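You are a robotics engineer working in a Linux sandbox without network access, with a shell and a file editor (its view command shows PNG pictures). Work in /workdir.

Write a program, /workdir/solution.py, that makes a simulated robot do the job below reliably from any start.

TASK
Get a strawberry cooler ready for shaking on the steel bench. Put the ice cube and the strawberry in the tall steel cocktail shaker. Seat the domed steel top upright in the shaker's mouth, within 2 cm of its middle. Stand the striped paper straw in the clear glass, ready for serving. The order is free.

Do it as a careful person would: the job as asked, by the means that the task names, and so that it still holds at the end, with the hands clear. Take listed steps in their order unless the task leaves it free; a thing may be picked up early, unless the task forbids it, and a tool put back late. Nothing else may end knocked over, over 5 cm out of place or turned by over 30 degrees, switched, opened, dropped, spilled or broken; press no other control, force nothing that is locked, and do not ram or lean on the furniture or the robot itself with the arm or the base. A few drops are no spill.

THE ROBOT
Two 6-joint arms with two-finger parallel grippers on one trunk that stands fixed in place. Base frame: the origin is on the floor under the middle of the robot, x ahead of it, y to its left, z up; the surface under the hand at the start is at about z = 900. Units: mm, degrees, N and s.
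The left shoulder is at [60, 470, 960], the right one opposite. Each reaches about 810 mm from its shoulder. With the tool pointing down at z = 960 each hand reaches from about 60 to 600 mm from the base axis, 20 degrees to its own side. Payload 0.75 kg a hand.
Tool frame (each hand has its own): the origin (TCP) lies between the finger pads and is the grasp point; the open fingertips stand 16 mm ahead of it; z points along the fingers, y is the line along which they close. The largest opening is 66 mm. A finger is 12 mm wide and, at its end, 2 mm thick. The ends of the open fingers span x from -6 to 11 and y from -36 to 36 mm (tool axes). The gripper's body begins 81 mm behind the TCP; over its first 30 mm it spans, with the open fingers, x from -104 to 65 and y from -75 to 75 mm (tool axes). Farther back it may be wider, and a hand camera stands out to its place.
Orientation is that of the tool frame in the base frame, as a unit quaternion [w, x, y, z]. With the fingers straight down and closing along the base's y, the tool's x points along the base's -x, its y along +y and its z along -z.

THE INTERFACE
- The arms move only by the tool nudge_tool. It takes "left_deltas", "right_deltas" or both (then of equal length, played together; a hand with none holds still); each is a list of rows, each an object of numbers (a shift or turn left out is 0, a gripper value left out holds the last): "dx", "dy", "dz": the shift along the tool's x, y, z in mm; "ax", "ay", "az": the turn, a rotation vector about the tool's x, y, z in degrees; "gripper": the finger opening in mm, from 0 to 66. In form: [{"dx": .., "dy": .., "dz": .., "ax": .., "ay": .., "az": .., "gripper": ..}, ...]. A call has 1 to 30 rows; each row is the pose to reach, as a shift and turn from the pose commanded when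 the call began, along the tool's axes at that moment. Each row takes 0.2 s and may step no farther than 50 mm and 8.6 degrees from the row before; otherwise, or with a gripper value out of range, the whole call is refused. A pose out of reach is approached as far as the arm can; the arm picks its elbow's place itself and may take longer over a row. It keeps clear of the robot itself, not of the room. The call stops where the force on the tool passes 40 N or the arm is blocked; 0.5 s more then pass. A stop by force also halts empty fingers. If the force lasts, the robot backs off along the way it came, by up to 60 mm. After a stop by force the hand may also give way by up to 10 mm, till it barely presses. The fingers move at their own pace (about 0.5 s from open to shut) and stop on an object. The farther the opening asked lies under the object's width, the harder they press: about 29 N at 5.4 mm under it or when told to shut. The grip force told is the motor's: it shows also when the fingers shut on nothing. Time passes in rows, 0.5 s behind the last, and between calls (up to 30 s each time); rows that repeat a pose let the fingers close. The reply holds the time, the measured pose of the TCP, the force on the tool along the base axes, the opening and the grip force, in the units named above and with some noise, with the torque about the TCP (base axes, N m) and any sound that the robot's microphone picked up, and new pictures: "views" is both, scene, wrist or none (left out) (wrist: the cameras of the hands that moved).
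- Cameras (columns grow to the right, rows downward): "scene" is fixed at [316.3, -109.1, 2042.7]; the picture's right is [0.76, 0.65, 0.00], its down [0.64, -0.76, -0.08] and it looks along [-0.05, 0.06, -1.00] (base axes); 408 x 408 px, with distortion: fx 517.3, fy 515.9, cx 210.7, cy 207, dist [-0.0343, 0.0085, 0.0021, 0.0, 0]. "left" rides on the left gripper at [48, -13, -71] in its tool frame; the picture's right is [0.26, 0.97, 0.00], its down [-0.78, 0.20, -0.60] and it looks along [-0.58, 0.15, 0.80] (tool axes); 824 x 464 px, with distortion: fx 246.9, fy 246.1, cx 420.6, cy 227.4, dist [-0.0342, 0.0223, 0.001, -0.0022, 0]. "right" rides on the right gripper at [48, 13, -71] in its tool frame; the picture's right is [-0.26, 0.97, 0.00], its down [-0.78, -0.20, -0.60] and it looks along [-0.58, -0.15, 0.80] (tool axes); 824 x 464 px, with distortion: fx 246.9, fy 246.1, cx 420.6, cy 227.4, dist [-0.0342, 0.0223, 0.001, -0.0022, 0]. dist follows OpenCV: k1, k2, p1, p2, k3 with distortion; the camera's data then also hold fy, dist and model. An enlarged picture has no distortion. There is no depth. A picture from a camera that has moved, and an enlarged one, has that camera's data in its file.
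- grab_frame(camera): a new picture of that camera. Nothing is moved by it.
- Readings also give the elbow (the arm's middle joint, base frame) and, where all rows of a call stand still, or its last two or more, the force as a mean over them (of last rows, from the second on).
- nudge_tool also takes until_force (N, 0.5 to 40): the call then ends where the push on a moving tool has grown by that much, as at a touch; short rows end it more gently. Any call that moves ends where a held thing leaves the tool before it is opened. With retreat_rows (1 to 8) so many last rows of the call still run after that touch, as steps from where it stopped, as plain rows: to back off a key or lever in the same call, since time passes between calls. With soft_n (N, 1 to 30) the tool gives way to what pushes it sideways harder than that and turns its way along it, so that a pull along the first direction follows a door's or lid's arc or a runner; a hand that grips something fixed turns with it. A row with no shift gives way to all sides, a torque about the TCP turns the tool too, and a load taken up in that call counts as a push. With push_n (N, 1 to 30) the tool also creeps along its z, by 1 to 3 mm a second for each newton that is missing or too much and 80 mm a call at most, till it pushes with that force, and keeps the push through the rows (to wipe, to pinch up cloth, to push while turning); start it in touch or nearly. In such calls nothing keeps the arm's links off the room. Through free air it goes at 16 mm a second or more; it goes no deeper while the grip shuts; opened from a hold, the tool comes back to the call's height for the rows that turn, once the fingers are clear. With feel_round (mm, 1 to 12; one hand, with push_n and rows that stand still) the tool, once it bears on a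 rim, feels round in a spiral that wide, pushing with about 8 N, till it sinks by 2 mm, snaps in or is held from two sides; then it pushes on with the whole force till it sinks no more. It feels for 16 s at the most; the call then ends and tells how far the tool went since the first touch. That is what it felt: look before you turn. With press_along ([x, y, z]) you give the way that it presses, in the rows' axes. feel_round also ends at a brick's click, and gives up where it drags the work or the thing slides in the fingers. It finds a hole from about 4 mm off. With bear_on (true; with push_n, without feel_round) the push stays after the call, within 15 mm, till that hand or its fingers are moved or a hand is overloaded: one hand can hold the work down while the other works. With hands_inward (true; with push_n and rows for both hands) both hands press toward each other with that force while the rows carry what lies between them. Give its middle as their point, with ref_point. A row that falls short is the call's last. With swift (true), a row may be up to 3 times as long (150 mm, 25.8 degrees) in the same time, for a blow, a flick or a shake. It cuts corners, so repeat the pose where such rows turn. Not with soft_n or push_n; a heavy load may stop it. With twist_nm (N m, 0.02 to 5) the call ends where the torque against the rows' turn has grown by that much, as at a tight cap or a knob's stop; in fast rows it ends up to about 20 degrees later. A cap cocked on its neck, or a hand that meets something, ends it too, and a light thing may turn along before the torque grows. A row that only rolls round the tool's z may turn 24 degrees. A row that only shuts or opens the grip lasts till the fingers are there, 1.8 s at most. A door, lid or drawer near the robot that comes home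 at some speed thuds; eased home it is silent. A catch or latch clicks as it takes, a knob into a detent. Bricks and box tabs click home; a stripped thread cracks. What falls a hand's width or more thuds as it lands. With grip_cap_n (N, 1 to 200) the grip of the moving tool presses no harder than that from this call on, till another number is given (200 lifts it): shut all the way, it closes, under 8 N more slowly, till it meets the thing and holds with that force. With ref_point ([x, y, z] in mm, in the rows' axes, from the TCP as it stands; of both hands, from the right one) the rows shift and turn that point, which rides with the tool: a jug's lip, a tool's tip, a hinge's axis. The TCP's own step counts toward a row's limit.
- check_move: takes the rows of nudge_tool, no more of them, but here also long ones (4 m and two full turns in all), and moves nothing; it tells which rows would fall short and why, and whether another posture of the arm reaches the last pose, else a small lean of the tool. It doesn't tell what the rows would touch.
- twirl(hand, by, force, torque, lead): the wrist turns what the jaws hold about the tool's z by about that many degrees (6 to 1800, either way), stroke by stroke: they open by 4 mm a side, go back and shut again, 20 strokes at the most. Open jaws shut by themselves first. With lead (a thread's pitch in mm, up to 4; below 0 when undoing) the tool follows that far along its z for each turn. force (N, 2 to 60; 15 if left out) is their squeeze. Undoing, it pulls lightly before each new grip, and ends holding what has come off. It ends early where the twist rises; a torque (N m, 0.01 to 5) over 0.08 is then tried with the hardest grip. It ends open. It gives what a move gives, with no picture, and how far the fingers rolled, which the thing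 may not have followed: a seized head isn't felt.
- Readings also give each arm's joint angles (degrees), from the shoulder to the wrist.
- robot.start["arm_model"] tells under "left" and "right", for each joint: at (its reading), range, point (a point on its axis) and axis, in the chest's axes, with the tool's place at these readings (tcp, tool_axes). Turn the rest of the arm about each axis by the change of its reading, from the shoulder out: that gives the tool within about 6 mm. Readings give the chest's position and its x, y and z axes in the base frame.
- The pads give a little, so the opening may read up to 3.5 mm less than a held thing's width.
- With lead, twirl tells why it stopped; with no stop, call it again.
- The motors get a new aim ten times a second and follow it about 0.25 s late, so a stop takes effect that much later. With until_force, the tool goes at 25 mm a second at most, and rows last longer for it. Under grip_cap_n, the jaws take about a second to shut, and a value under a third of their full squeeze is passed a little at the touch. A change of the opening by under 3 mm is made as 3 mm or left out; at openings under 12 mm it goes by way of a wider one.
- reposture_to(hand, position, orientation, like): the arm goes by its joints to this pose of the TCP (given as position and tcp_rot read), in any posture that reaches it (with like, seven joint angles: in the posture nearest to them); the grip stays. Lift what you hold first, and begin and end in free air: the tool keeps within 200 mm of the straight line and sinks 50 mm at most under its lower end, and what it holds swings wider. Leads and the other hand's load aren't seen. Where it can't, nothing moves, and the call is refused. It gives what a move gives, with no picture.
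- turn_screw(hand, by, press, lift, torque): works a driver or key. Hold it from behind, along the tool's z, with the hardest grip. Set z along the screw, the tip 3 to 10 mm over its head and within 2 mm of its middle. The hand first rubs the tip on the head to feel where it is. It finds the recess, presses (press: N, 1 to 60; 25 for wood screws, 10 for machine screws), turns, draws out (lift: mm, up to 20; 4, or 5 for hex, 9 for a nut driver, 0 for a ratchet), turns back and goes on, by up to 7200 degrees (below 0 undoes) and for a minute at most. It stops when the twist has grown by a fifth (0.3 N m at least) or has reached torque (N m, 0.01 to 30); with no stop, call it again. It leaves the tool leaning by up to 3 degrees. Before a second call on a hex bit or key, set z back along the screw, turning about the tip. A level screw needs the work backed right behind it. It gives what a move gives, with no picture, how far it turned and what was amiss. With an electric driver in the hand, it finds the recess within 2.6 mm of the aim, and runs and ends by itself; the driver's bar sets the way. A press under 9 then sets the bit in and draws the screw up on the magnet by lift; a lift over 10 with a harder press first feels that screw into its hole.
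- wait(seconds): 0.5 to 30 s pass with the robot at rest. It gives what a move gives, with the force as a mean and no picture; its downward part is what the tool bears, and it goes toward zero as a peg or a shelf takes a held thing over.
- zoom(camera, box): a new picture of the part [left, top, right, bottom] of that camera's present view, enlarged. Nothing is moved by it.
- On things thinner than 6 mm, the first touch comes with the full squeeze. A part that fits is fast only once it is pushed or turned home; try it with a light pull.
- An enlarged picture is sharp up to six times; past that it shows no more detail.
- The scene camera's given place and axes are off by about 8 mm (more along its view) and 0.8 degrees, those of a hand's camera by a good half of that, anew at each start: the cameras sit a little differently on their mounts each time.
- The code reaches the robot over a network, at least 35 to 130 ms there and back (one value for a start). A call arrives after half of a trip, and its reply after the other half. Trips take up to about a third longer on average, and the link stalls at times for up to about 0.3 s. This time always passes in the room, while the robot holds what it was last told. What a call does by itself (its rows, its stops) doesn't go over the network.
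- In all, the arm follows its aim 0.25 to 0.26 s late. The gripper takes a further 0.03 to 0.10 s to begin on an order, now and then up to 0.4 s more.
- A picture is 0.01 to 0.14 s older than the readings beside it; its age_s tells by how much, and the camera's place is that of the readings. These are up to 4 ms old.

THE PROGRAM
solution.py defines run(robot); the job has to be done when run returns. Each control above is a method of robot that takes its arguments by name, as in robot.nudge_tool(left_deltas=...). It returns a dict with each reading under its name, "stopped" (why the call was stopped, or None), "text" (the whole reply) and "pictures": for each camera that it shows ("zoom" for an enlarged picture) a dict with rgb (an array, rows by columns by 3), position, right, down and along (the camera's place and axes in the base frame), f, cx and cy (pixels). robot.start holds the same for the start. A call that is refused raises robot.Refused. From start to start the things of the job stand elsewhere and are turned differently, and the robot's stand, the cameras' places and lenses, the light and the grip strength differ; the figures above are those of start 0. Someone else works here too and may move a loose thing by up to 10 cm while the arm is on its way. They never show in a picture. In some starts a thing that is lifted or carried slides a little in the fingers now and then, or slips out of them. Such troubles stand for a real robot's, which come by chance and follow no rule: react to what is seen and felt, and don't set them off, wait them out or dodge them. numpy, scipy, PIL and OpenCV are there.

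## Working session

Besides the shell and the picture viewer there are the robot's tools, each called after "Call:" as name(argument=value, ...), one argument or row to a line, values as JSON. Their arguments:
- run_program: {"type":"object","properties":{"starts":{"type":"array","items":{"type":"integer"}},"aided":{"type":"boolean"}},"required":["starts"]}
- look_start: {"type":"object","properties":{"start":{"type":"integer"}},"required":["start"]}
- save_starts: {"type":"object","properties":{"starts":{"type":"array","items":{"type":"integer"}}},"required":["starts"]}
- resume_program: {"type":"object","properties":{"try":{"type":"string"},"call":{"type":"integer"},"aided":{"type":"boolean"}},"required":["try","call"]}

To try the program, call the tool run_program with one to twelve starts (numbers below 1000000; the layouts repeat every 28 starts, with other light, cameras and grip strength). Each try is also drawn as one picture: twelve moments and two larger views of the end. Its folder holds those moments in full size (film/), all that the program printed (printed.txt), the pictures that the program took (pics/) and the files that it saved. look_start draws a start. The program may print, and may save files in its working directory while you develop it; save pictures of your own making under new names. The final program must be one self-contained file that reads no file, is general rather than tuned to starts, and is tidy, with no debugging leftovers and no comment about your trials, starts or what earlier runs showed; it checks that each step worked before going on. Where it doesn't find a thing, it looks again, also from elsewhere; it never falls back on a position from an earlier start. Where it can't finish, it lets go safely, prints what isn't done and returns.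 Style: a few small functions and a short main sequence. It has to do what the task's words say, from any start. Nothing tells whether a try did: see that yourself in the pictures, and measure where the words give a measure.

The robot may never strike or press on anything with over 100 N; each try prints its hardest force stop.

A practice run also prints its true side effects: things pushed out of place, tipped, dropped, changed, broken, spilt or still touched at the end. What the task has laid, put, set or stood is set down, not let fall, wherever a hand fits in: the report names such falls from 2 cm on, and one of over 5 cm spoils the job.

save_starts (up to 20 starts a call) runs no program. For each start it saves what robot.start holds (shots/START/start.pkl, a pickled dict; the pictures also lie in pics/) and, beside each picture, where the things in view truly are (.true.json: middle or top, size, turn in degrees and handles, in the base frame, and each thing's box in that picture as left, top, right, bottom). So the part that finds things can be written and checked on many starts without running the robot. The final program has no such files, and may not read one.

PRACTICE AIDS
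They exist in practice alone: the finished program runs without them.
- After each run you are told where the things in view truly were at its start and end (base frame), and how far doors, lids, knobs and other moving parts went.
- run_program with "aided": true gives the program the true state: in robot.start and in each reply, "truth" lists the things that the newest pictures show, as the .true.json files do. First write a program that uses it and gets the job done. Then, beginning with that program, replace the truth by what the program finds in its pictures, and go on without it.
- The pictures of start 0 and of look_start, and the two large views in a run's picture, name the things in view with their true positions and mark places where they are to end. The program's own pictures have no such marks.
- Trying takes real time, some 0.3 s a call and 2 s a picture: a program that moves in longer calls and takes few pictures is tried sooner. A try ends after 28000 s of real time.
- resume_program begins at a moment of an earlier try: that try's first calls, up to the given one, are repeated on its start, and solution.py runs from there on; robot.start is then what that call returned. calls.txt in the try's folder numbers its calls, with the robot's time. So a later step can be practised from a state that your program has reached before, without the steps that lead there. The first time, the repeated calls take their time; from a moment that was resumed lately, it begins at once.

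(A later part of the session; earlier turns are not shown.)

```bash
cd /workdir && md5sum solution.py dev/final_057.py && ls src && wc -l src/* && cat src/d_arm.py
```

```text
28d78d103e1ff0d48fa9d639eec35d86  solution.py
28d78d103e1ff0d48fa9d639eec35d86  dev/final_057.py
a_geometry.py
b_vision.py
c_calib.py
d_arm.py
e_bench.py
f_steps.py
  174 src/a_geometry.py
  260 src/b_vision.py
   43 src/c_calib.py
  178 src/d_arm.py
  259 src/e_bench.py
  375 src/f_steps.py
 1289 total


# ---------------------------------------------------------------- arms

def mirrored(points):
    return np.r_[points, points * [1, -1, 1]]


def hand_points(opening):
    return mirrored(np.r_[FINGER + [0, opening / 2, 0], BODY])


def lifted(pose, rise):
    return shift(UP * rise) @ pose


def backed(tool, distance):
    return tool @ shift(UP * -distance)


def drawn_in(side, tool, fits=lambda tool: True):
    """The tool drawn towards its shoulder till the arm reaches it with a bent elbow, and it fits."""
    for _ in range(40):
        if norm(apply(tool, UP * -199.8) - shoulder(side)) < 578 and fits(tool):
            break
        tool = shift(10 * unit((shoulder(side) - place(tool)) * [1, 1, 0])) @ tool
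    return tool


def strides(start, end, length, angle):
    step = pose_to_step(inv(start) @ end)
    return max(norm(step[:3]) / length, norm(step[3:]) / angle)


def line(side, start, end, spacing=20):
    """Joint angles along a straight move of the tool; None stands for a pose out of reach."""
    steps = np.linspace(0, pose_to_step(inv(start) @ end), int(strides(start, end, spacing, spacing / 4)) + 2)
    return [joints_for(side, start @ step_to_pose(step)) for step in steps[1:]]


def paced(side, path, speed):
    """A joint path cut into runs of rows, at a share of the top speed; each run starts and ends gently."""
    tools = [links(side, joints)[1] for joints in path]
    progress = np.cumsum([0] + [strides(*pair, 46 * speed, 8) for pair in zip(tools, tools[1:])])
    cuts = np.linspace(0, progress[-1], int(progress[-1] / 16) + 2)
    for begin, end in zip(cuts, cuts[1:]):
        marks = begin + (end - begin) * np.sin(np.linspace(0, np.pi / 2, int(1.6 * (end - begin)) + 5)[1:]) ** 2
        yield np.transpose([np.interp(marks, progress, angles) for angles in np.transpose(path)])


def route(side, start, end, height):
    """Joint angles that take the tool up to a height, swing it across and bring it down."""
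    first, second = (drawn_in(side, lifted(tool, height - tool[2, 3])) if height > tool[2, 3] else tool
                     for tool in (start, end))
    up, across = line(side, start, first), joints_for(side, second)
    if up[-1] is None or across is None:
        return [None]
    return up + list(np.linspace(up[-1], across, int(norm(across - up[-1]) / 3) + 2)) + line(side, second, end)


class Arm:
    """One arm, driven by its true pose: it makes up for joint offsets and for joints that trail."""

    def __init__(self, robot, side):
        self.robot, self.side, self.errors = robot, side, np.zeros(12)
        self.rest = tool_at([250, 400 * SIDES[side], 1170], -15 * SIDES[side], 10)
        self.load, self.held, self.taken_at = None, None, None
        self.note(robot.start)
        self.goal, self.aim, self.lag = self.tool, self.joints, np.zeros((2, 6))

    @property
    def tool(self):
        return links(self.side, self.joints + self.errors[:6])[1]

    def note(self, reply):
        read = shift(reply[self.side + '_position'])
        read[:3, :3] = Rotation.from_quat(np.roll(reply[self.side + '_tcp_rot'], -1)).as_matrix()
        self.joints = joints_for(self.side, read)
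        self.opening, self.squeeze = reply[self.side + '_grip_width'], reply[self.side + '_finger_force']
        self.force = norm(reply[self.side + '_ft_force'])

    def nudge(self, rows, aim, **options):
        """Plays rows that end with the joints aimed at some angles; gives why they were cut short, if they were."""
        reply = self.robot.nudge_tool(**{self.side + '_deltas': rows}, **options)
        self.note(reply)
        self.aim = self.joints if reply['stopped'] else aim
        return reply['stopped']

    def trail(self, joints):
        """How far each joint's aim has to lead while its angle falls (first row) or grows (second row)."""
        wrist = apply(links(self.side, joints)[0], UP * 300) - shoulder(self.side)
        lead = self.lag + [-JOINT_PLAY / 2, JOINT_PLAY / 2]
        lead[0, 1] -= max(0.6, norm(wrist[:2]) / 140 - 0.9)
        return lead

    def send(self, aims):
        """Aims the joints along a path; False if a force cut that short."""
        for rows in paced(self.side, [self.aim, *aims], 0.4 if self.load else 1):
            frame = inv(links(self.side, self.aim)[1])
            steps = [pose_to_step(frame @ links(self.side, aim)[1]).tolist() for aim in rows]
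            stopped = self.nudge([dict(zip(('dx', 'dy', 'dz', 'ax', 'ay', 'az'), step)) for step in steps], rows[-1])
            if stopped and 'force' in stopped:
                return False
            if stopped:
                raise Trouble(f'the {self.side} arm {stopped}')
        return True

    def drive(self, path, learning):
        """Drives through true joint angles and learns from where the joints come to rest; False if stopped."""
        if any(joints is None for joints in path):
            raise Trouble('a pose is out of reach')
        start = goal = turned = self.joints
        aims, growing = [self.aim], np.zeros(6, int)
        for joints in path - self.errors[:6]:
            moving = abs(joints - goal) > 0.04
            turned = np.where(moving & (growing != (joints > goal)), goal, turned)
            growing, goal = np.where(moving, joints > goal, growing), np.where(moving, joints, goal)
            aims.append(np.where(moving, goal + np.choose(growing, self.trail(goal)), aims[-1]))
        arrived = self.send(aims)
        telling = np.array([1 - growing, growing]) * (goal != start) * (turned == start) | (abs(goal - turned) > 4)
        self.lag = self.lag + arrived * telling * np.clip(learning * (goal - self.joints), -0.4, 0.4)
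        return arrived

    def follow(self, path):
        """Drives along a path. The joints' friction alone can stop it, so it goes on while that gains ground."""
        remaining = np.inf
        while not self.drive(path, 0.7):
            gaps = norm(path - self.errors[:6] - self.joints, axis=1)
            if gaps[-1] > remaining - 1:
                raise Trouble(f'the {self.side} arm is blocked')
            path, remaining = path[gaps.argmin():], gaps[-1]
        if norm(place(self.tool) - place(links(self.side, path[-1])[1])) > 35:
            self.aim = self.joints
            raise Trouble(f'the {self.side} arm fell short')

    def move(self, tool, within=np.inf):
        """Moves the tool in a straight line."""
        self.goal = tool
        self.follow(line(self.side, self.tool, tool, 60))
        self.settle(within)

    def settle(self, within):
        """Corrects till the tool is within some millimetres of its last goal."""
        for attempt in range(7):
            if norm((place(self.tool) - place(self.goal)) * [1, 1, 0.6]) < within + attempt ** 2 / 40:
                return
            self.follow(line(self.side, self.tool, self.goal, 60))

    def press(self, tool):
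        """Moves towards a pose that may be blocked; gives the height by which the tool stays over it."""
        self.drive(line(self.side, self.tool, tool, 60), 0)
        return self.tool[2, 3] - tool[2, 3]

    def ease_off(self):
        self.send([self.joints + self.trail(self.joints).mean(0)])

    def grip(self, opening, cap=200):
        self.nudge([{'gripper': float(opening)}] * 3, self.aim, grip_cap_n=cap)

    def holds(self, squeeze=0.35):
        """Whether the fingers, given a moment to settle, are on their load."""
        self.note(self.robot.wait(seconds=1))
        least, most = WIDTHS[self.load]
        return least < self.opening < most and self.squeeze > squeeze

    def look(self, point=None, radius=None):
        """A picture from this hand's camera, enlarged to a radius round a point if these are given."""
        picture = self.robot.grab_frame(camera=self.side)['pictures'][self.side]
        shot = Shot(picture, self.side, self.joints, self.opening).correct(self.errors)
        if self.load:
            shot = shot.without({self.load: self.tool @ self.held})
        if point is None:
            return shot
        size = np.array(shot.light.shape[::-1])
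        half = size * min(radius * picture['f'] / apply(shot.view, point)[2] / size[1], 0.5)
        centre = shot.project(shot.view, [point])[0].clip(half, size - half)
        reply = self.robot.zoom(camera=self.side, box=np.r_[centre - half, centre + half].astype(int).tolist())
        return Shot(reply['pictures']['zoom'], self.side, self.joints, self.opening).correct(self.errors)
```

```bash
cd /workdir && cat src/f_steps.py
```

```text
# ---------------------------------------------------------------- planning

def tilt_of(pose):
    return angle_between(pose[:3, 2], UP)


def pinches(point, in_tool, headings, leans):
    """Tool poses that have a place between the fingers at a point."""
    return [tool_at(point, towards, lean) @ shift(-in_tool) for towards, lean in product(headings, leans)]


def awkwardness(arm, risk, tools):
    """The worst risk of some tool poses, and a cost for fingers that point across the arm."""
    across = angle_between(tools[0][:3, 2] * [1, 1, 0], (place(tools[0]) - shoulder(arm.side)) * [1, 1, 0])
    return (across / 25) ** 2 + max(risk(joints_for(arm.side, tool)) for tool in tools)


def grasps(bench, arm, name, tools, opening):
    """For each tool pose, the cost and the stops of getting there along the fingers."""
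    risk = bench.risk(arm, opening, name)
    for tool in tools:
        stops = [backed(tool, distance) for distance in (130, 55, 15, 0)]
        yield awkwardness(arm, risk, stops + [backed(tool, 90), lifted(tool, 40)]), (arm, stops, opening)


def releases(bench, arm):
    """The costs and stops of bringing the fingertips down into the shaker's mouth; deeper is better."""
    risk = bench.risk(arm, 38, 'shaker')
    for depth, lean, towards in product((19, 12, 5, -2), range(10, 61, 5), -SIDES[arm.side] * np.arange(-10, 91, 10)):
        tool, = pinches(bench.mouth + apply(turn(UP * towards), [13, 0, -depth]), TIPS, [towards], [lean])
        points = apply(tool, FINGER + [0, 19, 0]) - bench.mouth
        gap = np.maximum(RADII['shaker'] - 1 - norm(points[:, :2], axis=1), points[:, 2]).min()
        stops = [backed(lifted(tool, depth + 40), 80), lifted(tool, depth + 40), tool]
        yield awkwardness(arm, risk, stops) + dislike(3 * gap) - depth + lean / 5, (arm, stops, None)


def settings(bench, arm, held, poses, rise):
    """The costs of setting a load down from some way above, at one of some poses turned about the vertical."""
    risk = bench.risk(arm, 66, 'straw')
    for (spot, attitude), angle in product(poses, range(0, 360, 10)):
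        pose = shift(spot) @ turn(UP * angle) @ attitude
        yield awkwardness(arm, risk, [lifted(pose, up) @ inv(held) for up in (0, rise)]), pose


def stands(bench, arm, held):
    """The costs of standing the straw in the middle of the glass, leaning a little towards the rim."""
    floor = place(bench.things['glass']) + UP * 14
    return settings(bench, arm, held, [(floor, turn([0, tilt, 0]) @ shift(UP * -100)) for tilt in (165, 195)], 115)


def plan_release(bench, _):
    return cheapest((option for arm in bench.arms if arm.load for option in releases(bench, arm)), 'into the shaker')


def plan_morsel(bench, name):
    pose, opening, options = bench.things[name], 42 if name == 'ice' else 46, []
    for arm in bench.arms:
        onward = min(cost for cost, _ in releases(bench, arm))
        for skew, lean in product(range(-40, 41, 10), range(10, 51, 5)):
            tools = pinches(apply(pose, UP * 12.5), TIPS, heading(pose[:, 0]) + skew + np.arange(0, 360, 90), [lean])
            tools = [tool for tool in tools if abs(tool[:, 1] @ pose[:, 2]) < 0.2]
            extra = onward + (lean / 10 - 2) ** 2 + (name == 'ice') * (skew / 5) ** 4
            options += [(cost + extra, way) for cost, way in grasps(bench, arm, name, tools, opening)]
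    return cheapest(options, f'to the {name}')


def plan_top(bench, name):
    options = []
    for arm, lean in product(bench.arms, range(25, 96, 5)):
        seats = pinches(bench.mouth + UP * CAP, PADS, range(-90, 91, 10), [lean])
        onward = min(cost for cost, _ in grasps(bench, arm, name, seats, 66)) + (lean / 10 - 3.5) ** 2
        tools = [tool for tool in bench.things[name] @ pinches(UP * CAP, PADS, range(0, 360, 10), [lean])
                 if apply(tool, hand_points(66))[:, 2].min() > BENCH + 3]
        options += [(cost + onward, way) for cost, way in grasps(bench, arm, name, tools, 66)]
    return cheapest(options, 'to the top')


def both_ways(straw):
    return straw, straw @ turn([180, 0, 0])


def plan_straw(bench, name):
    """The straw is taken by one end, best where it juts over the edge and the fingers can reach well round it."""
    options = []
    for arm, straw, (about, lean) in product(bench.arms, both_ways(bench.things[name]),
                                             ((0, 45), (0, 33), (0, 15), (0, 0), (180, 0), (180, 15))):
        end = apply(straw, UP * -STRAW_GRIP)
        tool, = pinches(end, UP * 12, [heading(straw[:, 2]) + about], [lean])
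        extra = 60 * (arm.side == 'right')
        if bench.overhang(end) < 10:
            tool, extra = lifted(tool, BENCH + 1.3 - apply(tool, FINGER)[:, 2].min()), extra + 100
        extra += min(cost for cost, _ in stands(bench, arm, inv(tool) @ straw))
        options += [(cost + extra, way) for cost, way in grasps(bench, arm, name, [tool], 30)]
    return cheapest(options, 'to the straw')


# ---------------------------------------------------------------- taking and letting go

def check_hold(arm, squeeze=0.35):
    if not arm.holds(squeeze):
        raise Trouble(f'the {arm.load} is not firmly in the fingers')


def take(bench, arm, name):
    """Notes that the shut fingers have a thing, lifts it a little and checks the hold."""
    arm.load, arm.held, arm.taken_at = name, inv(arm.tool) @ bench.things.pop(name), arm.tool
    for rise in (12, 40):
        check_hold(arm)
        arm.move(lifted(arm.taken_at, rise))
    check_hold(arm)


def let_go(bench, arm):
    """Sets a load back where it was taken, unless it has slipped out, and opens the hand."""
    if arm.holds():
        bench.park(bench.other(arm))
        bench.travel(arm, lifted(arm.taken_at, 40))
        arm.press(arm.taken_at)
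    arm.grip(min(arm.opening + 20, 66))
    bench.lose(arm.load)
    bench.dropped.add(arm.load)
    arm.load = None
    arm.move(backed(arm.tool, 60))
    arm.grip(66)


# ---------------------------------------------------------------- the ice and the strawberry

def shows(name, light):
    """Whether the shaker's floor has a bright patch for the ice, or a dark one for the strawberry."""
    dark, floor, bright = np.percentile(light, [15, 60, 90])
    return (bright - floor if name == 'ice' else floor - dark) > 0.22


def carry_to_shaker(bench, name):
    arm = bench.approach(name, plan_morsel, 'shaker')
    arm.grip(0, 10 if name == 'ice' else 3)
    take(bench, arm, name)
    bench.approach('shaker', plan_release)
    check_hold(arm)
    arm.grip(arm.opening + 8)
    arm.load = None
    arm.move(lifted(arm.tool, bench.mouth[2] + 45 - arm.tool[2, 3]))
    arm.grip(66)
    return arm


def put_in_shaker(name, bench):
    """A thing that slipped and is nowhere on the bench may have fallen in, so the look inside decides."""
    bench.locate('shaker')
    arm = carry_to_shaker(bench, name) if name in bench.things else bench.arms[0]
    if not shows(name, bench.look_inside(arm)):
        bench.lose(name)
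        bench.dropped.add(name)
        raise Trouble(f'the {name} was not seen in the shaker')


# ---------------------------------------------------------------- the top

def sight_mouth(bench, watcher, top, attempt):
    """The pose of the top, which is expected at a pose over the shaker; None unless both are seen.

    The shaker stands on the bench, or hangs from the top if that has stuck in its mouth.
    """
    shots = bench.observe(watcher, bench.mouth + UP * 18, 85, attempt)
    top = pinpoint('top', shots, top, 14, 10, 16)
    levels = [(BENCH, 0)] + [(top.pose[2, 3] - HEIGHTS['shaker'] + 4, 4)] * (not bench.closed)
    bench.things['shaker'] = max((pinpoint('shaker', shots, shift([*bench.mouth[:2], foot]), 16, play)
                                  for foot, play in levels), key=lambda sighting: sighting.score).pose
    return top.pose if bench.confirm('shaker', shots) and top.margin > 0.1 - attempt / 50 else None


def next_seat(bench, arm, tried):
    """A pose of the top on the rim, turned a little from those already tried."""
    options = []
    for cost, pose in settings(bench, arm, arm.held, [(bench.mouth, np.eye(4))], 30):
        turns = np.array([angle_between(pose[:3, 0], old[:3, 0]) for old in tried])
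        options.append((cost + 40 * sum(turns < 5) + sum(turns[:1]) / 2, pose))
    return cheapest(options, 'onto the shaker')


def line_up(bench, arm, tried):
    """Holds the top upright just over the mouth, as the other hand sees it; gives its pose on the rim.

    Once there, the top stays low, as the shaker may hang from it.
    """
    for attempt in range(6):
        bench.locate('shaker')
        seat = next_seat(bench, arm, tried)
        hover = lifted(seat, 16) @ inv(arm.held)
        bench.park(bench.other(arm))
        if norm(place(hover) - place(arm.tool)) > 35:
            bench.travel(arm, lifted(hover, 9))
        arm.move(hover, 2)
        top = sight_mouth(bench, bench.other(arm), arm.tool @ arm.held, attempt + len(tried) % 3)
        check_hold(arm)
        if top is not None:
            arm.held = inv(arm.tool) @ top
            if tilt_of(top) < 3 + attempt / 2:
                return shift(bench.mouth - place(seat)) @ seat
    raise Trouble('the top was not seen upright over the shaker')


def work_free(arm, tool):
    """Lifts a top that has caught on the rim, with a twist so that the shaker stays on the bench."""
    for rise, twist in ((2, 0), (2, 6), (6, -6), (16, 0)):
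        arm.move(nudged(tool, np.r_[UP * rise, UP * twist]))


def push_in(arm, tool, firmly):
    """Lowers the top from a tool pose with it on the rim, and presses it home; False if it catches on the rim."""
    arm.move(lifted(tool, 9), 1.5)
    arm.move(lifted(tool, 4), 0.9)
    for aim in range(0, 31, 3):
        depth = aim - arm.press(lifted(tool, -aim))
        if depth < min(3.3, aim - 7) and not firmly:
            work_free(arm, tool)
            return False
        if depth > PLUG + 12:
            raise Trouble('the top met no shaker')
        if arm.force > 33 and depth < aim - 12 or PLUG - 1.2 < depth < aim - 6:
            break
    arm.ease_off()
    return True


def check_seated(bench, watcher):
    for attempt in range(6):
        bench.locate('shaker')
        top = sight_mouth(bench, watcher, bench.standing['top'], attempt)
        if top is None:
            continue
        if tilt_of(top) < 5 and norm(place(top) - place(bench.standing['top'])) < 7:
            return
        bench.things['top'], bench.closed = top, False
        raise Trouble('the top is not right down in the mouth')
    raise Trouble('the top was not seen on the shaker')


def seat_top(bench):
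    """The fit is tight, so a top that catches is lined up anew and turned a little."""
    arm = bench.approach('top', plan_top, 'shaker')
    arm.grip(0)
    bench.closed = False
    take(bench, arm, 'top')
    seats = []
    for tries_left in reversed(range(10)):
        seats.append(line_up(bench, arm, seats))
        stuck = bench.things['shaker'][2, 3] > BENCH + 8
        if push_in(arm, seats[-1] @ inv(arm.held), stuck or not tries_left):
            break
    arm.grip(66)
    arm.load, bench.closed = None, True
    arm.move(backed(arm.tool, 70))
    check_seated(bench, bench.other(arm))


# ---------------------------------------------------------------- the straw

def nip(arm):
    """Shuts the fingers just onto the straw, which a full squeeze would crush.

    Their least step is about 4 mm, so they are first set to the opening from which that step ends in a light grip.
    """
    wide, ready = 18.2, 11.15
    for attempt in range(30):
        arm.grip(wide, 3)
        arm.settle(1.3)
        arm.grip(np.clip(arm.opening - 7, 10.5, 12), 3)
        miss = arm.opening - ready
        wide = np.clip(wide - miss / 2, 16.5, 19.5)
        if abs(miss) < 0.3 + attempt / 50:
            arm.grip(arm.opening - 3.65, 3)
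            if arm.squeeze > 1.7:
                return
    raise Trouble('the fingers found no hold on the straw')


def sight_straw(shots, poses):
    """The pose of the straw, which is expected near one of many poses; None unless it is seen."""
    nearby = shift(grid((10, 2), (10, 2), (0, 1)))[:, None] @ turn(grid((5, 1), (5, 1), (0, 1)))
    poses = likeliest('straw', shots, poses, 2.5)[1] @ nearby.reshape(-1, 4, 4)
    straw = Sighting('straw', shots, likeliest('straw', shots, poses, 2.5)[1], (5, 5, 5, 5, 5, 5))
    return straw.pose if straw.margin > -0.1 else None


def held_straws(arm):
    """The poses of a straw that may have swung and slid in the fingers."""
    swings = turn(grid((24, 1.2), (24, 1.2), (0, 1)))[:, None] @ shift(np.outer(STRAW_GRIP + np.arange(-6, 13, 3), UP))
    return arm.tool @ arm.held @ shift(UP * -STRAW_GRIP) @ swings.reshape(-1, 4, 4)


def leaning_straws(glass):
    """The poses of a straw that stands on the floor of the glass and leans on its rim."""
    tips = grid((24, 3), (24, 3), (0, 1)) + UP * 14
    rims = turn(np.outer(range(0, 360, 5), UP))[:, :3, :3] @ [31, 0, HEIGHTS['glass']]
    halfway = unit(unit(rims[:, None] - tips) + UP).reshape(-1, 3)
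    return glass @ shift(np.tile(tips, (len(rims), 1))) @ turn(180 * halfway) @ shift(UP * 100)


def hang_over_glass(bench, arm):
    """Holds the straw over the glass, as the other hand sees it; gives its pose on the glass's floor."""
    for attempt in range(4):
        bench.locate('glass')
        foot, stand = place(bench.things['glass']), cheapest(stands(bench, arm, arm.held), 'into the glass')
        bench.travel(arm, lifted(stand, 115) @ inv(arm.held))
        shots = bench.observe(bench.other(arm), foot + UP * 145, 140, attempt)
        check_hold(arm)
        straw, glass = sight_straw(shots, held_straws(arm)), bench.confirm('glass', shots)
        if glass and straw is not None:
            arm.held = inv(arm.tool) @ straw
            return shift(place(glass.pose) - foot) @ stand
    raise Trouble('the straw was not seen over the glass')


def carry_to_glass(bench):
    arm = bench.approach('straw', plan_straw, 'glass')
    nip(arm)
    bench.things['straw'] = min(both_ways(bench.things['straw']), key=lambda straw: (inv(straw) @ arm.tool)[2, 3])
    take(bench, arm, 'straw')
    check_hold(arm, 1)
    stand = hang_over_glass(bench, arm)
    for rise in (105, 20, 0):
        arm.move(lifted(stand, rise) @ inv(arm.held), 2)
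    arm.grip(24, 3)
    arm.load, bench.things['straw'] = None, stand
    arm.move(lifted(arm.tool, 60))
    arm.grip(66)
    return arm


def stand_straw(bench):
    bench.locate('glass')
    watcher = bench.other(carry_to_glass(bench)) if 'straw' in bench.things else bench.arms[0]
    glass = bench.things['glass']
    for attempt in range(3):
        if sight_straw(bench.observe(watcher, apply(glass, UP * 110), 110, attempt), leaning_straws(glass)) is not None:
            return
    bench.lose('straw')
    raise Trouble('the straw was not seen in the glass')


# ---------------------------------------------------------------- the job

def succeeds(bench, step, tries):
    """Whether a step works within some tries; before each, the hands let go of what they hold."""
    for _ in range(tries):
        try:
            for arm in bench.arms:
                if arm.load:
                    let_go(bench, arm)
            step(bench)
            return True
        except (Trouble, bench.robot.Refused) as trouble:
            print(f'trouble: {trouble}')
    return False


def clear_hands(bench):
    for arm in bench.arms:
        bench.park(arm)


def run(robot):
    bench = Bench(robot)
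    ready = succeeds(bench, Bench.survey, 2)
    for task, step in (('put the ice cube in the shaker', partial(put_in_shaker, 'ice')),
                       ('put the strawberry in the shaker', partial(put_in_shaker, 'strawberry')),
                       ('seat the top', seat_top), ('stand the straw in the glass', stand_straw)):
        if not (ready and succeeds(bench, step, 4)):
            print(f'not done: {task}')
    if not succeeds(bench, clear_hands, 2):
        print('not done: take the hands clear')
```

```bash
cd /workdir && cat src/a_geometry.py src/e_bench.py
```

```text
"""Gets a strawberry cooler ready for shaking.

Both hands first look over the bench. That finds the things and calibrates the arms and cameras.
Then the ice and the strawberry go into the shaker, its top is seated and the straw is stood in
the glass. Poses are 4 x 4 matrices in the base frame; units are mm, degrees and N.
"""
from copy import copy
from functools import partial
from itertools import chain, product

import cv2
import numpy as np
from numpy.linalg import inv, norm
from scipy.optimize import least_squares
from scipy.spatial.distance import cdist
from scipy.spatial.transform import Rotation

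BENCH = 900.0
WORK_AREA = (180, 420)
UP = np.array([0.0, 0.0, 1.0])
SIDES = {'left': 1, 'right': -1}

# Round things as (height, radius) along their axis.
PROFILES = {
    'straw': [(-100, 0), (-100, 4), (100, 4), (100, 0)],
    'strawberry': [(0, 0), (0, 9), (3, 13), (8, 15.1), (13, 14), (20, 11.4), (27, 7.4), (32, 2.5), (32, 0)],
    'shaker': [(0, 0), (0, 30), (142, 42), (142, 0)],
    'top': [(0, 0), (0, 39), (10, 40), (10, 42.5), (15, 42.5), (26, 39), (38, 33), (53, 21),
            (60, 21), (60, 23), (88, 22), (93, 18), (93, 0)],
    'glass': [(0, 0), (0, 29), (98, 37.5), (98, 0)],
}
HEIGHTS = {'straw': 0, 'strawberry': 32, 'ice': 24, 'shaker': 142, 'top': 93, 'glass': 98}
RADII = {'straw': 4, 'strawberry': 16, 'ice': 16, 'shaker': 42, 'top': 43, 'glass': 38}
# The things as obstacles: the radius at the upper end, and how much it grows for each millimetre down.
CONES = {'straw': (4, 0), 'strawberry': (7, 0.4), 'ice': (16, 0),
         'shaker': (42, -0.085), 'top': (23, 0.27), 'glass': (38, -0.085)}
# The openings between which the fingers are on a thing.
WIDTHS = {'straw': (4, 10), 'strawberry': (20, 35), 'ice': (19, 35), 'top': (38, 50)}
# The sharp circles that show on round things, as (height, radius).
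CIRCLES = {
    'straw': [(band + edge, 4) for band in range(-84, 85, 24) for edge in (-4.8, 4.8)],
    'strawberry': [],
    'shaker': [(142, 41.5)],
    'top': [(10, 42.5), (15, 42.5), (60, 23)],
    'glass': [(98, 36.7)],
}
# How far the top sinks into the mouth, how far over its foot it is held, and the straw how far from its middle.
PLUG, CAP, STRAW_GRIP = 10, 76, 86
ICE_HALF, ICE_ROUNDING = 11.8, 4.5
# The scores from which a sighting is trusted.
SURE = {'straw': 0.55, 'strawberry': 0.6, 'ice': 0.62, 'shaker': 0.45, 'top': 0.38, 'glass': 0.42}
# How things rest on the bench, as a rule and after a fall: the height of their origin, their tilt and headings to try.
RESTING = {'ice': (0, 0, range(0, 90, 15)), 'straw': (4, 90, range(-90, 90, 2))}
FALLEN = {'strawberry': (17, 108, range(0, 360, 30)), 'top': (45, 106, range(0, 360, 8))}
# How far a pose may differ from its guess: shifts along and turns about the base axes.
ON_BENCH = (20, 20, 0.5, 0.3, 0.3, 20)
IN_PLACE = (3, 3, 0.5, 0.3, 0.3, 10)
ANYHOW = (20, 20, 20, 5, 5, 20)
# How far the six joint readings, and the place and axes of a hand's camera, may be off.
ARM_SPREAD = (1, 1, 1, 2.5, 2.5, 2.5, 6, 6, 8, 0.45, 0.45, 0.45)
# Corners of one finger in the tool frame, with the jaws shut.
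FINGER_HULL = np.array([(-1, 0, 16), (11, 0, 16), (-24, 24, -37), (18, 21, -25), (18, 45, -50),
                        (-28, 6, -53), (26, 6, -53), (-28, 6, -100), (-28, 45, -100), (26, 6, -75)])
# Points on one half of the hand, for keeping it clear of things.
FINGER = np.linspace([(-1, 2, 16), (11, 2, 16)], [(-27, 31, -53), (25, 31, -53)], 13).reshape(-1, 3)
BODY = np.array([*product((-22, 22), (38, 76), (-76, -101)), *product((-118, -75), (0, 27), (-97, -138)),
                 *product((65,), (0, 30), (-74, -96)), *product((-35, 35), (0, 35), (-150, -200, -235))])
# Places in the tool frame: between the fingertips, between the pads, and the camera.
TIPS, PADS, CAMERA = np.array([(4.5, 0, 8), (3, 0, 3), (48, 0, -71)])
JOINT_RANGE = np.array([(-170, -100, 42, -170, 10, -172), (170, 68, 175, 170, 125, 172)])
JOINT_PLAY = np.array([0.35, 0, 0.85, 0.3, 0.45, 0.4])
# How far the edge of the bench lies before the straw's first place.
EDGE = 68
# The microwave, its controls, the oven and its handle as opposite corners, seen from the straw's first place.
APPLIANCES = np.array([[(205, 10, 0), (600, 540, 310)], [(165, 50, 30), (220, 180, 275)],
                       [(250, -610, 0), (600, -110, 300)], [(222, -510, 215), (280, -140, 265)]])
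# Where the left hand looks from: place as seen from the straw, heading, lean and roll. The right mirrors it.
LOOKOUTS = ((0, 140, 70, 10, 0, 0), (-140, 120, 0, -60, 55, -40), (30, 290, 0, -100, 55, -40),
            (-110, 40, 0, 15, 35, 30), (-60, 180, 10, -40, 15, 0), (-30, 100, 0, -40, 55, 90),
            (40, 170, 10, 30, 45, 150), (20, 40, 10, -90, 45, -150))


class Trouble(Exception):
    """A step did not go as planned."""


# ---------------------------------------------------------------- geometry

def shift(offset):
    pose = np.tile(np.eye(4), np.shape(offset)[:-1] + (1, 1))
    pose[..., :3, 3] = offset
    return pose


def turn(vector):
    pose = np.tile(np.eye(4), np.shape(vector)[:-1] + (1, 1))
    pose[..., :3, :3] = Rotation.from_rotvec(vector, degrees=True).as_matrix()
    return pose


def step_to_pose(step):
    return shift(step[:3]) @ turn(step[3:])


def pose_to_step(pose):
    return np.r_[pose[:3, 3], Rotation.from_matrix(pose[:3, :3]).as_rotvec(degrees=True)]


def place(pose):
    return pose[:3, 3]


def nudged(pose, step):
    """A pose shifted along the base axes and turned about them on the spot."""
    return shift(place(pose)) @ step_to_pose(step) @ shift(-place(pose)) @ pose


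def apply(pose, points):
    return np.asarray(points) @ pose[:3, :3].T + place(pose)


def middle(name, pose):
    return apply(pose, UP * HEIGHTS[name] / 2)


def unit(vectors):
    return vectors / (norm(vectors, axis=-1, keepdims=True) + 1e-9)


def heading(vector):
    return np.degrees(np.arctan2(vector[1], vector[0]))


def angle_between(first, second):
    return np.degrees(np.arctan2(norm(np.cross(first, second)), first @ second))


def grid(*spans):
    """All combinations of the values from -half to half, for each (half, step)."""
    axes = [np.arange(-half, half + step / 2, step) for half, step in spans]
    return np.stack(np.meshgrid(*axes, indexing='ij'), -1).reshape(-1, len(spans))


def tool_at(point, towards, lean, roll=0.0):
    """The tool at a point, its fingers leaning from straight down towards a heading."""
    return shift(point) @ turn(UP * towards) @ turn([0, 180 - lean, 0]) @ turn(UP * roll)


def shoulder(side):
    return np.array([60.0, 470.0 * SIDES[side], 960.0])


def links(side, joints):
    """Poses of the elbow and the tool at these six joint angles."""
    spin = -SIDES[side] * UP
    base, upper, fore, roll, pitch, twist = turn(np.array([spin, (0, 1, 0), (0, 1, 0), spin, (0, 1, 0), spin])
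                                                 * np.asarray(joints)[:, None])
    elbow = shift(shoulder(side)) @ base @ upper @ shift([60, 0, 300]) @ fore
    return elbow, elbow @ shift(UP * 300) @ roll @ pitch @ twist @ shift(UP * 199.8)


def joints_for(side, tool):
    """The joint angles that give a tool pose, or None where it is out of reach."""
    wrist = apply(tool, UP * -199.8) - shoulder(side)
    out, span, upper = norm(wrist[:2]), norm(wrist), np.hypot(60, 300)
    if not 50 < span < upper + 310:
        return None
    rise = np.arctan2(out, wrist[2]) - np.arccos(min((upper ** 2 + span ** 2 - 300 ** 2) / (2 * upper * span), 1))
    fore = np.degrees(np.arctan2(out - upper * np.sin(rise), wrist[2] - upper * np.cos(rise)))
    rise = np.degrees(rise - np.arctan2(60, 300))
    hand = (turn(UP * heading(wrist)) @ turn([0, fore, 0])).T @ tool
    spin = -SIDES[side]
    return np.array([spin * heading(wrist), rise, fore - rise, spin * heading(hand[:, 2]),
                     np.degrees(np.arccos(np.clip(hand[2, 2], -1, 1))), spin * heading(hand[2] * [-1, 1, 0, 0])])


# ---------------------------------------------------------------- the bench

def dislike(gaps):
    """A cost that grows steeply as gaps close."""
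    return 100 * np.exp(-np.maximum(gaps, -30) / 6).sum()


def clearances(points, posts):
    """How near some points come to each post."""
    over = points[:, 2:] - posts[:, 2]
    beside = cdist(points[:, :2], posts[:, :2]) - posts[:, 3] + posts[:, 4] * over.clip(-95, 0)
    return np.maximum(beside, over).min(0)


def cheapest(options, what):
    cost, choice = min(options, key=lambda option: option[0], default=(np.inf, None))
    if cost > 600:
        raise Trouble(f'there is no clear way {what}')
    return choice


def frame_under(straw):
    return shift([*place(straw)[:2], BENCH]) @ turn(UP * heading(straw[:, 2]))


class Bench:
    """Where the things are, and the moves and looks that depend on it."""

    def __init__(self, robot):
        self.robot, self.arms = robot, [Arm(robot, 'right'), Arm(robot, 'left')]
        self.things, self.lost, self.dropped, self.closed = {}, set(HEIGHTS), set(), False
        self.frame = shift([300, 0, BENCH])

    @property
    def centre(self):
        return apply(self.frame, [85, -120, 0])

    @property
    def mouth(self):
        return np.r_[apply(self.things['shaker'], UP * HEIGHTS['shaker'])[:2], BENCH + HEIGHTS['shaker']]

    @property
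    def standing(self):
        """The things on the bench, and the top on the shaker once that is closed."""
        if self.closed and 'shaker' in self.things:
            return {**self.things, 'top': shift(self.mouth - UP * PLUG)}
        return self.things

    @property
    def ceiling(self):
        """The height at which the tool passes over everything on the bench."""
        return BENCH + (290 if self.closed else 220)

    def other(self, arm):
        return self.arms[1 - self.arms.index(arm)]

    def overhang(self, point):
        """How far a point lies beyond the edge of the bench."""
        return -EDGE - apply(inv(self.frame), point)[0]

    def posts(self, skip):
        """The things as upright cones: the middle of the upper end, the radius there and its growth."""
        return np.array([(*middle(name, pose @ shift(UP * along)) + UP * HEIGHTS[name] / 2, *CONES[name])
                         for name, pose in self.standing.items() if name != skip
                         for along in (range(-100, 101, 20) if name == 'straw' else [0])]).reshape(-1, 5)

    def risk(self, arm, opening=None, skip=None):
        """A cost of joint angles that grows as the arm nears things, appliances, the other hand or its limits.

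        With an opening it is for planning ahead: the hand is taken as empty and the other one as parked.
        """
        body = hand_points(opening or arm.opening)
        upper = body[:, 2] < -20
        if arm.load and not opening:
            body = np.r_[body, apply(arm.held, surface(arm.load))]
            upper = np.r_[upper, np.ones(len(body) - len(upper), bool)]
        posts, from_base = self.posts(skip), inv(self.frame)
        neighbour = apply(self.other(arm).rest if opening else self.other(arm).tool, hand_points(66))

        def cost(joints):
            if joints is None:
                return np.inf
            points = apply(links(arm.side, joints)[1], body)
            room = ((APPLIANCES - apply(from_base, points)[:, None, None]) * [[1], [-1]]).max((2, 3))
            return dislike(np.r_[clearances(points, posts), room.min(0), points[upper, 2].min() - BENCH,
                                 cdist(points, neighbour).min() - 40,
                                 1.5 * (joints - JOINT_RANGE[0]), 1.5 * (JOINT_RANGE[1] - joints)])
        return cost

    def travel(self, arm, tool):
        """Moves by the lowest clear route, and over everything while a thing's place is unknown."""
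        risk, options = self.risk(arm), []
        for height in np.arange(self.ceiling if self.lost else 920, 1340, 40):
            path = route(arm.side, arm.tool, tool, height)
            risks, unavoidable = sorted(map(risk, path)), risk(joints_for(arm.side, arm.tool))
            options.append((np.mean(risks[-4:]) + sum(risks) / 20 - unavoidable + height / 100, path))
        arm.follow(cheapest(options, f'for the {arm.side} arm'))

    def park(self, arm):
        if not arm.load and norm(place(arm.tool) - place(arm.rest)) > 40:
            self.travel(arm, arm.rest)

    def look_round(self):
        """Pictures of the bench from well above it, by each free hand in turn and with the hand turned in many ways."""
        for arm, (x, y, z, towards, lean, roll) in product([arm for arm in self.arms if not arm.load], LOOKOUTS):
            self.park(self.other(arm))
            sign = SIDES[arm.side]
            spot = apply(self.frame, [x, sign * y - 70, z + self.ceiling - BENCH])
            tool = drawn_in(arm.side, tool_at(spot, sign * towards, lean, sign * roll),
                            lambda tool: apply(inv(self.frame) @ tool, hand_points(66))[:, 0].max() < 125)
            if self.risk(arm)(joints_for(arm.side, tool)) < 200:
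                self.travel(arm, tool)
                yield arm.look()

    def find(self, name, shots):
        taken = [(place(pose), RADII[other]) for other, pose in self.things.items() if 'straw' != other != name]
        ways = (RESTING, FALLEN) if name in self.dropped & set(FALLEN) else (RESTING,)
        sighting = best(find(name, shots, self.centre, WORK_AREA, taken=taken, rests=rests) for rests in ways)
        if name == 'straw':
            sighting.pose = count_stripes([shot.without(self.standing) for shot in shots], sighting.pose)
        return sighting

    def find_frame(self):
        """The straw lies across the edge of the bench, so it tells where the bench is."""
        for shot in chain([Shot(self.robot.start['pictures']['scene'])], self.look_round()):
            straw = find('straw', [shot], [400, 0], (210, 180), ANYHOW)
            if straw.margin > 0:
                return frame_under(straw.pose)
        raise Trouble('the straw was not found')

    def survey(self):
        """Finds the things, and with them the errors of the arms and their cameras."""
        self.frame = self.find_frame()
        shots = list(self.look_round())
        errors = rough_errors(shots, self.centre)
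        self.correct(shots, errors)
        for name in HEIGHTS:
            sighting = find(name, shots, place(self.frame), (60, 60)) if name == 'straw' else self.find(name, shots)
            self.record(name, sighting, -0.15)
        self.correct(shots, fine_errors(shots, self.things, errors))
        for name, pose in list(self.things.items()):
            self.record(name, Sighting(name, shots, pose, ON_BENCH), -0.05)
        if 'straw' in self.things and norm(place(self.things['straw']) - place(self.frame)) < 35:
            self.frame = frame_under(self.things['straw'])
        for shot in shots[-4:]:
            self.review(shot)

    def correct(self, shots, errors):
        for arm in self.arms:
            arm.errors = errors_by_side(errors)[arm.side]
        for shot in shots:
            shot.correct(errors_by_side(errors)[shot.side])

    def record(self, name, sighting, margin=0.0):
        if sighting.margin > margin and sighting.visible > 1.6:
            self.things[name] = sighting.pose
            self.lost.discard(name)
        else:
            self.lose(name)

    def lose(self, name):
        self.things.pop(name, None)
        self.lost.add(name)

    def locate(self, *names):
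        """Looks all over the bench for the things that are lost, and for the named ones if they are missing."""
        self.lost |= set(names) - set(self.things)
        shots = []
        for shot in self.look_round() if self.lost else ():
            shots = shots[-2:] + [shot]
            for name in sorted(self.lost) if len(shots) > 1 else ():
                self.record(name, self.find(name, shots))
            if not self.lost:
                break
        self.lost.clear()
        for name in set(names) - set(self.things):
            raise Trouble(f'the {name} was not found')

    def confirm(self, name, shots):
        """A sighting of a thing where it was; if the pictures show that it has gone, it is lost."""
        sighting = Sighting(name, shots, self.things[name], IN_PLACE, (2.5, 1.5, 1))
        if sighting.visible < 0.45 or sighting.score > 0.6 * SURE[name]:
            return sighting
        return self.lose(name)

    def review(self, shot):
        """Checks all things against a picture, the nearest first, as they may hide each other."""
        for name, pose in sorted(self.standing.items(), key=lambda item: norm(place(shot.view @ item[1]))):
            if name in self.things:
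                self.confirm(name, [shot])
            shot = shot.without({name: pose})

    def close_in(self, arm, name, stops, wary):
        """Takes a hand from stop to stop towards a thing, as long as the pictures show it in its place."""
        planned = place(self.things[name])
        for number, stop in enumerate(stops):
            arm.move(shift(place(self.things[name]) - planned) @ stop, 1.3 + len(stops[number + 1:]) ** 2)
            shot = arm.look()
            sighting = self.confirm(name, [shot])
            if wary and number < 2:
                self.review(shot)
            if self.lost:
                return False
            if sighting.margin > 0:
                self.things[name] = shift((place(sighting.pose) - place(self.things[name])) / 2) @ self.things[name]
        return True

    def approach(self, name, plan, *needed):
        """Brings a hand to a thing by a plan, anew if anything has been moved meanwhile; gives the arm."""
        for attempt in range(5):
            self.locate(name, *needed)
            arm, stops, opening = plan(self, name)
            self.park(self.other(arm))
            self.travel(arm, stops[0])
            if opening:
                arm.grip(opening)
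            if self.close_in(arm, name, stops, attempt < 2):
                return arm
        raise Trouble(f'the {name} did not stay in sight')

    def viewpoints(self, arm, point, radius, aside):
        """The costs of tool poses from which the camera has a free view of a place, from about one side."""
        risk, posts = self.risk(arm), self.posts('straw')
        posts = posts[norm(posts[:, :2] - point[:2], axis=1) > 30]
        towards = heading(point - shoulder(arm.side)) + aside
        for more, lean, far in product(range(-40, 41, 5), (35, 45, 55, 65), radius * np.arange(2.8, 5, 0.3)):
            tool = tool_at(point, towards + more, lean) @ shift([0.27 * far, 0, -far] - CAMERA)
            blocked = dislike(clearances(np.linspace(apply(tool, CAMERA), point, 20), posts) / 3) / 2
            askew = (more / 5) ** 2 + (lean / 10 - 5.5) ** 2
            yield 3 * risk(joints_for(arm.side, tool)) + blocked + askew + far / 50, tool

    def observe(self, arm, point, radius, attempt):
        """Enlarged pictures of a place from three sides, which differ from one attempt to the next."""
        shots = []
        for aside in np.array([-30, 0, 30]) + (0, -12, 12)[attempt % 3]:
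            self.travel(arm, cheapest(self.viewpoints(arm, point, radius, aside), 'to look'))
            nearer = {name: pose for name, pose in self.standing.items()
                      if name != 'straw' and (place(pose) - point)[:2] @ unit((place(arm.tool) - point)[:2]) > 30}
            shots.append(arm.look(point, radius).without(nearer))
        return shots

    def look_inside(self, arm):
        """The brightness all over the floor of the shaker, seen from straight above and between the fingers."""
        risk, views = self.risk(arm), []
        outward = unit((self.mouth - shoulder(arm.side)) * [1, 1, 0])
        for aside, lean, roll in product(range(-30, 31, 10), range(-15, 70, 10), range(-180, 180, 20)):
            hand = tool_at(self.mouth, heading(outward) + aside, lean, roll) @ shift(-CAMERA)
            ahead, across = hand[2, :2] / -hand[2, 2]
            if hand[2, :3] @ [0.58, -0.15 * SIDES[arm.side], -0.8] > 0.82 and not 0.4 < ahead < 5 * abs(across):
                for short, rise in product((10, 25, 40), (110, 140, 170)):
                    tool = shift(UP * rise - short * outward) @ hand
                    views.append((risk(joints_for(arm.side, tool)) + (abs(roll) + abs(aside) + 10 * short) / 50, tool))
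        self.travel(arm, cheapest(views, 'to look into the shaker'))
        floor = self.mouth - UP * (HEIGHTS['shaker'] - 15)
        shot = arm.look(floor, 70)
        disc = grid((26, 1), (26, 1), (0, 1))
        return sample(shot.light, shot.project(shot.view, floor + disc[norm(disc, axis=1) < 26])[None])
```

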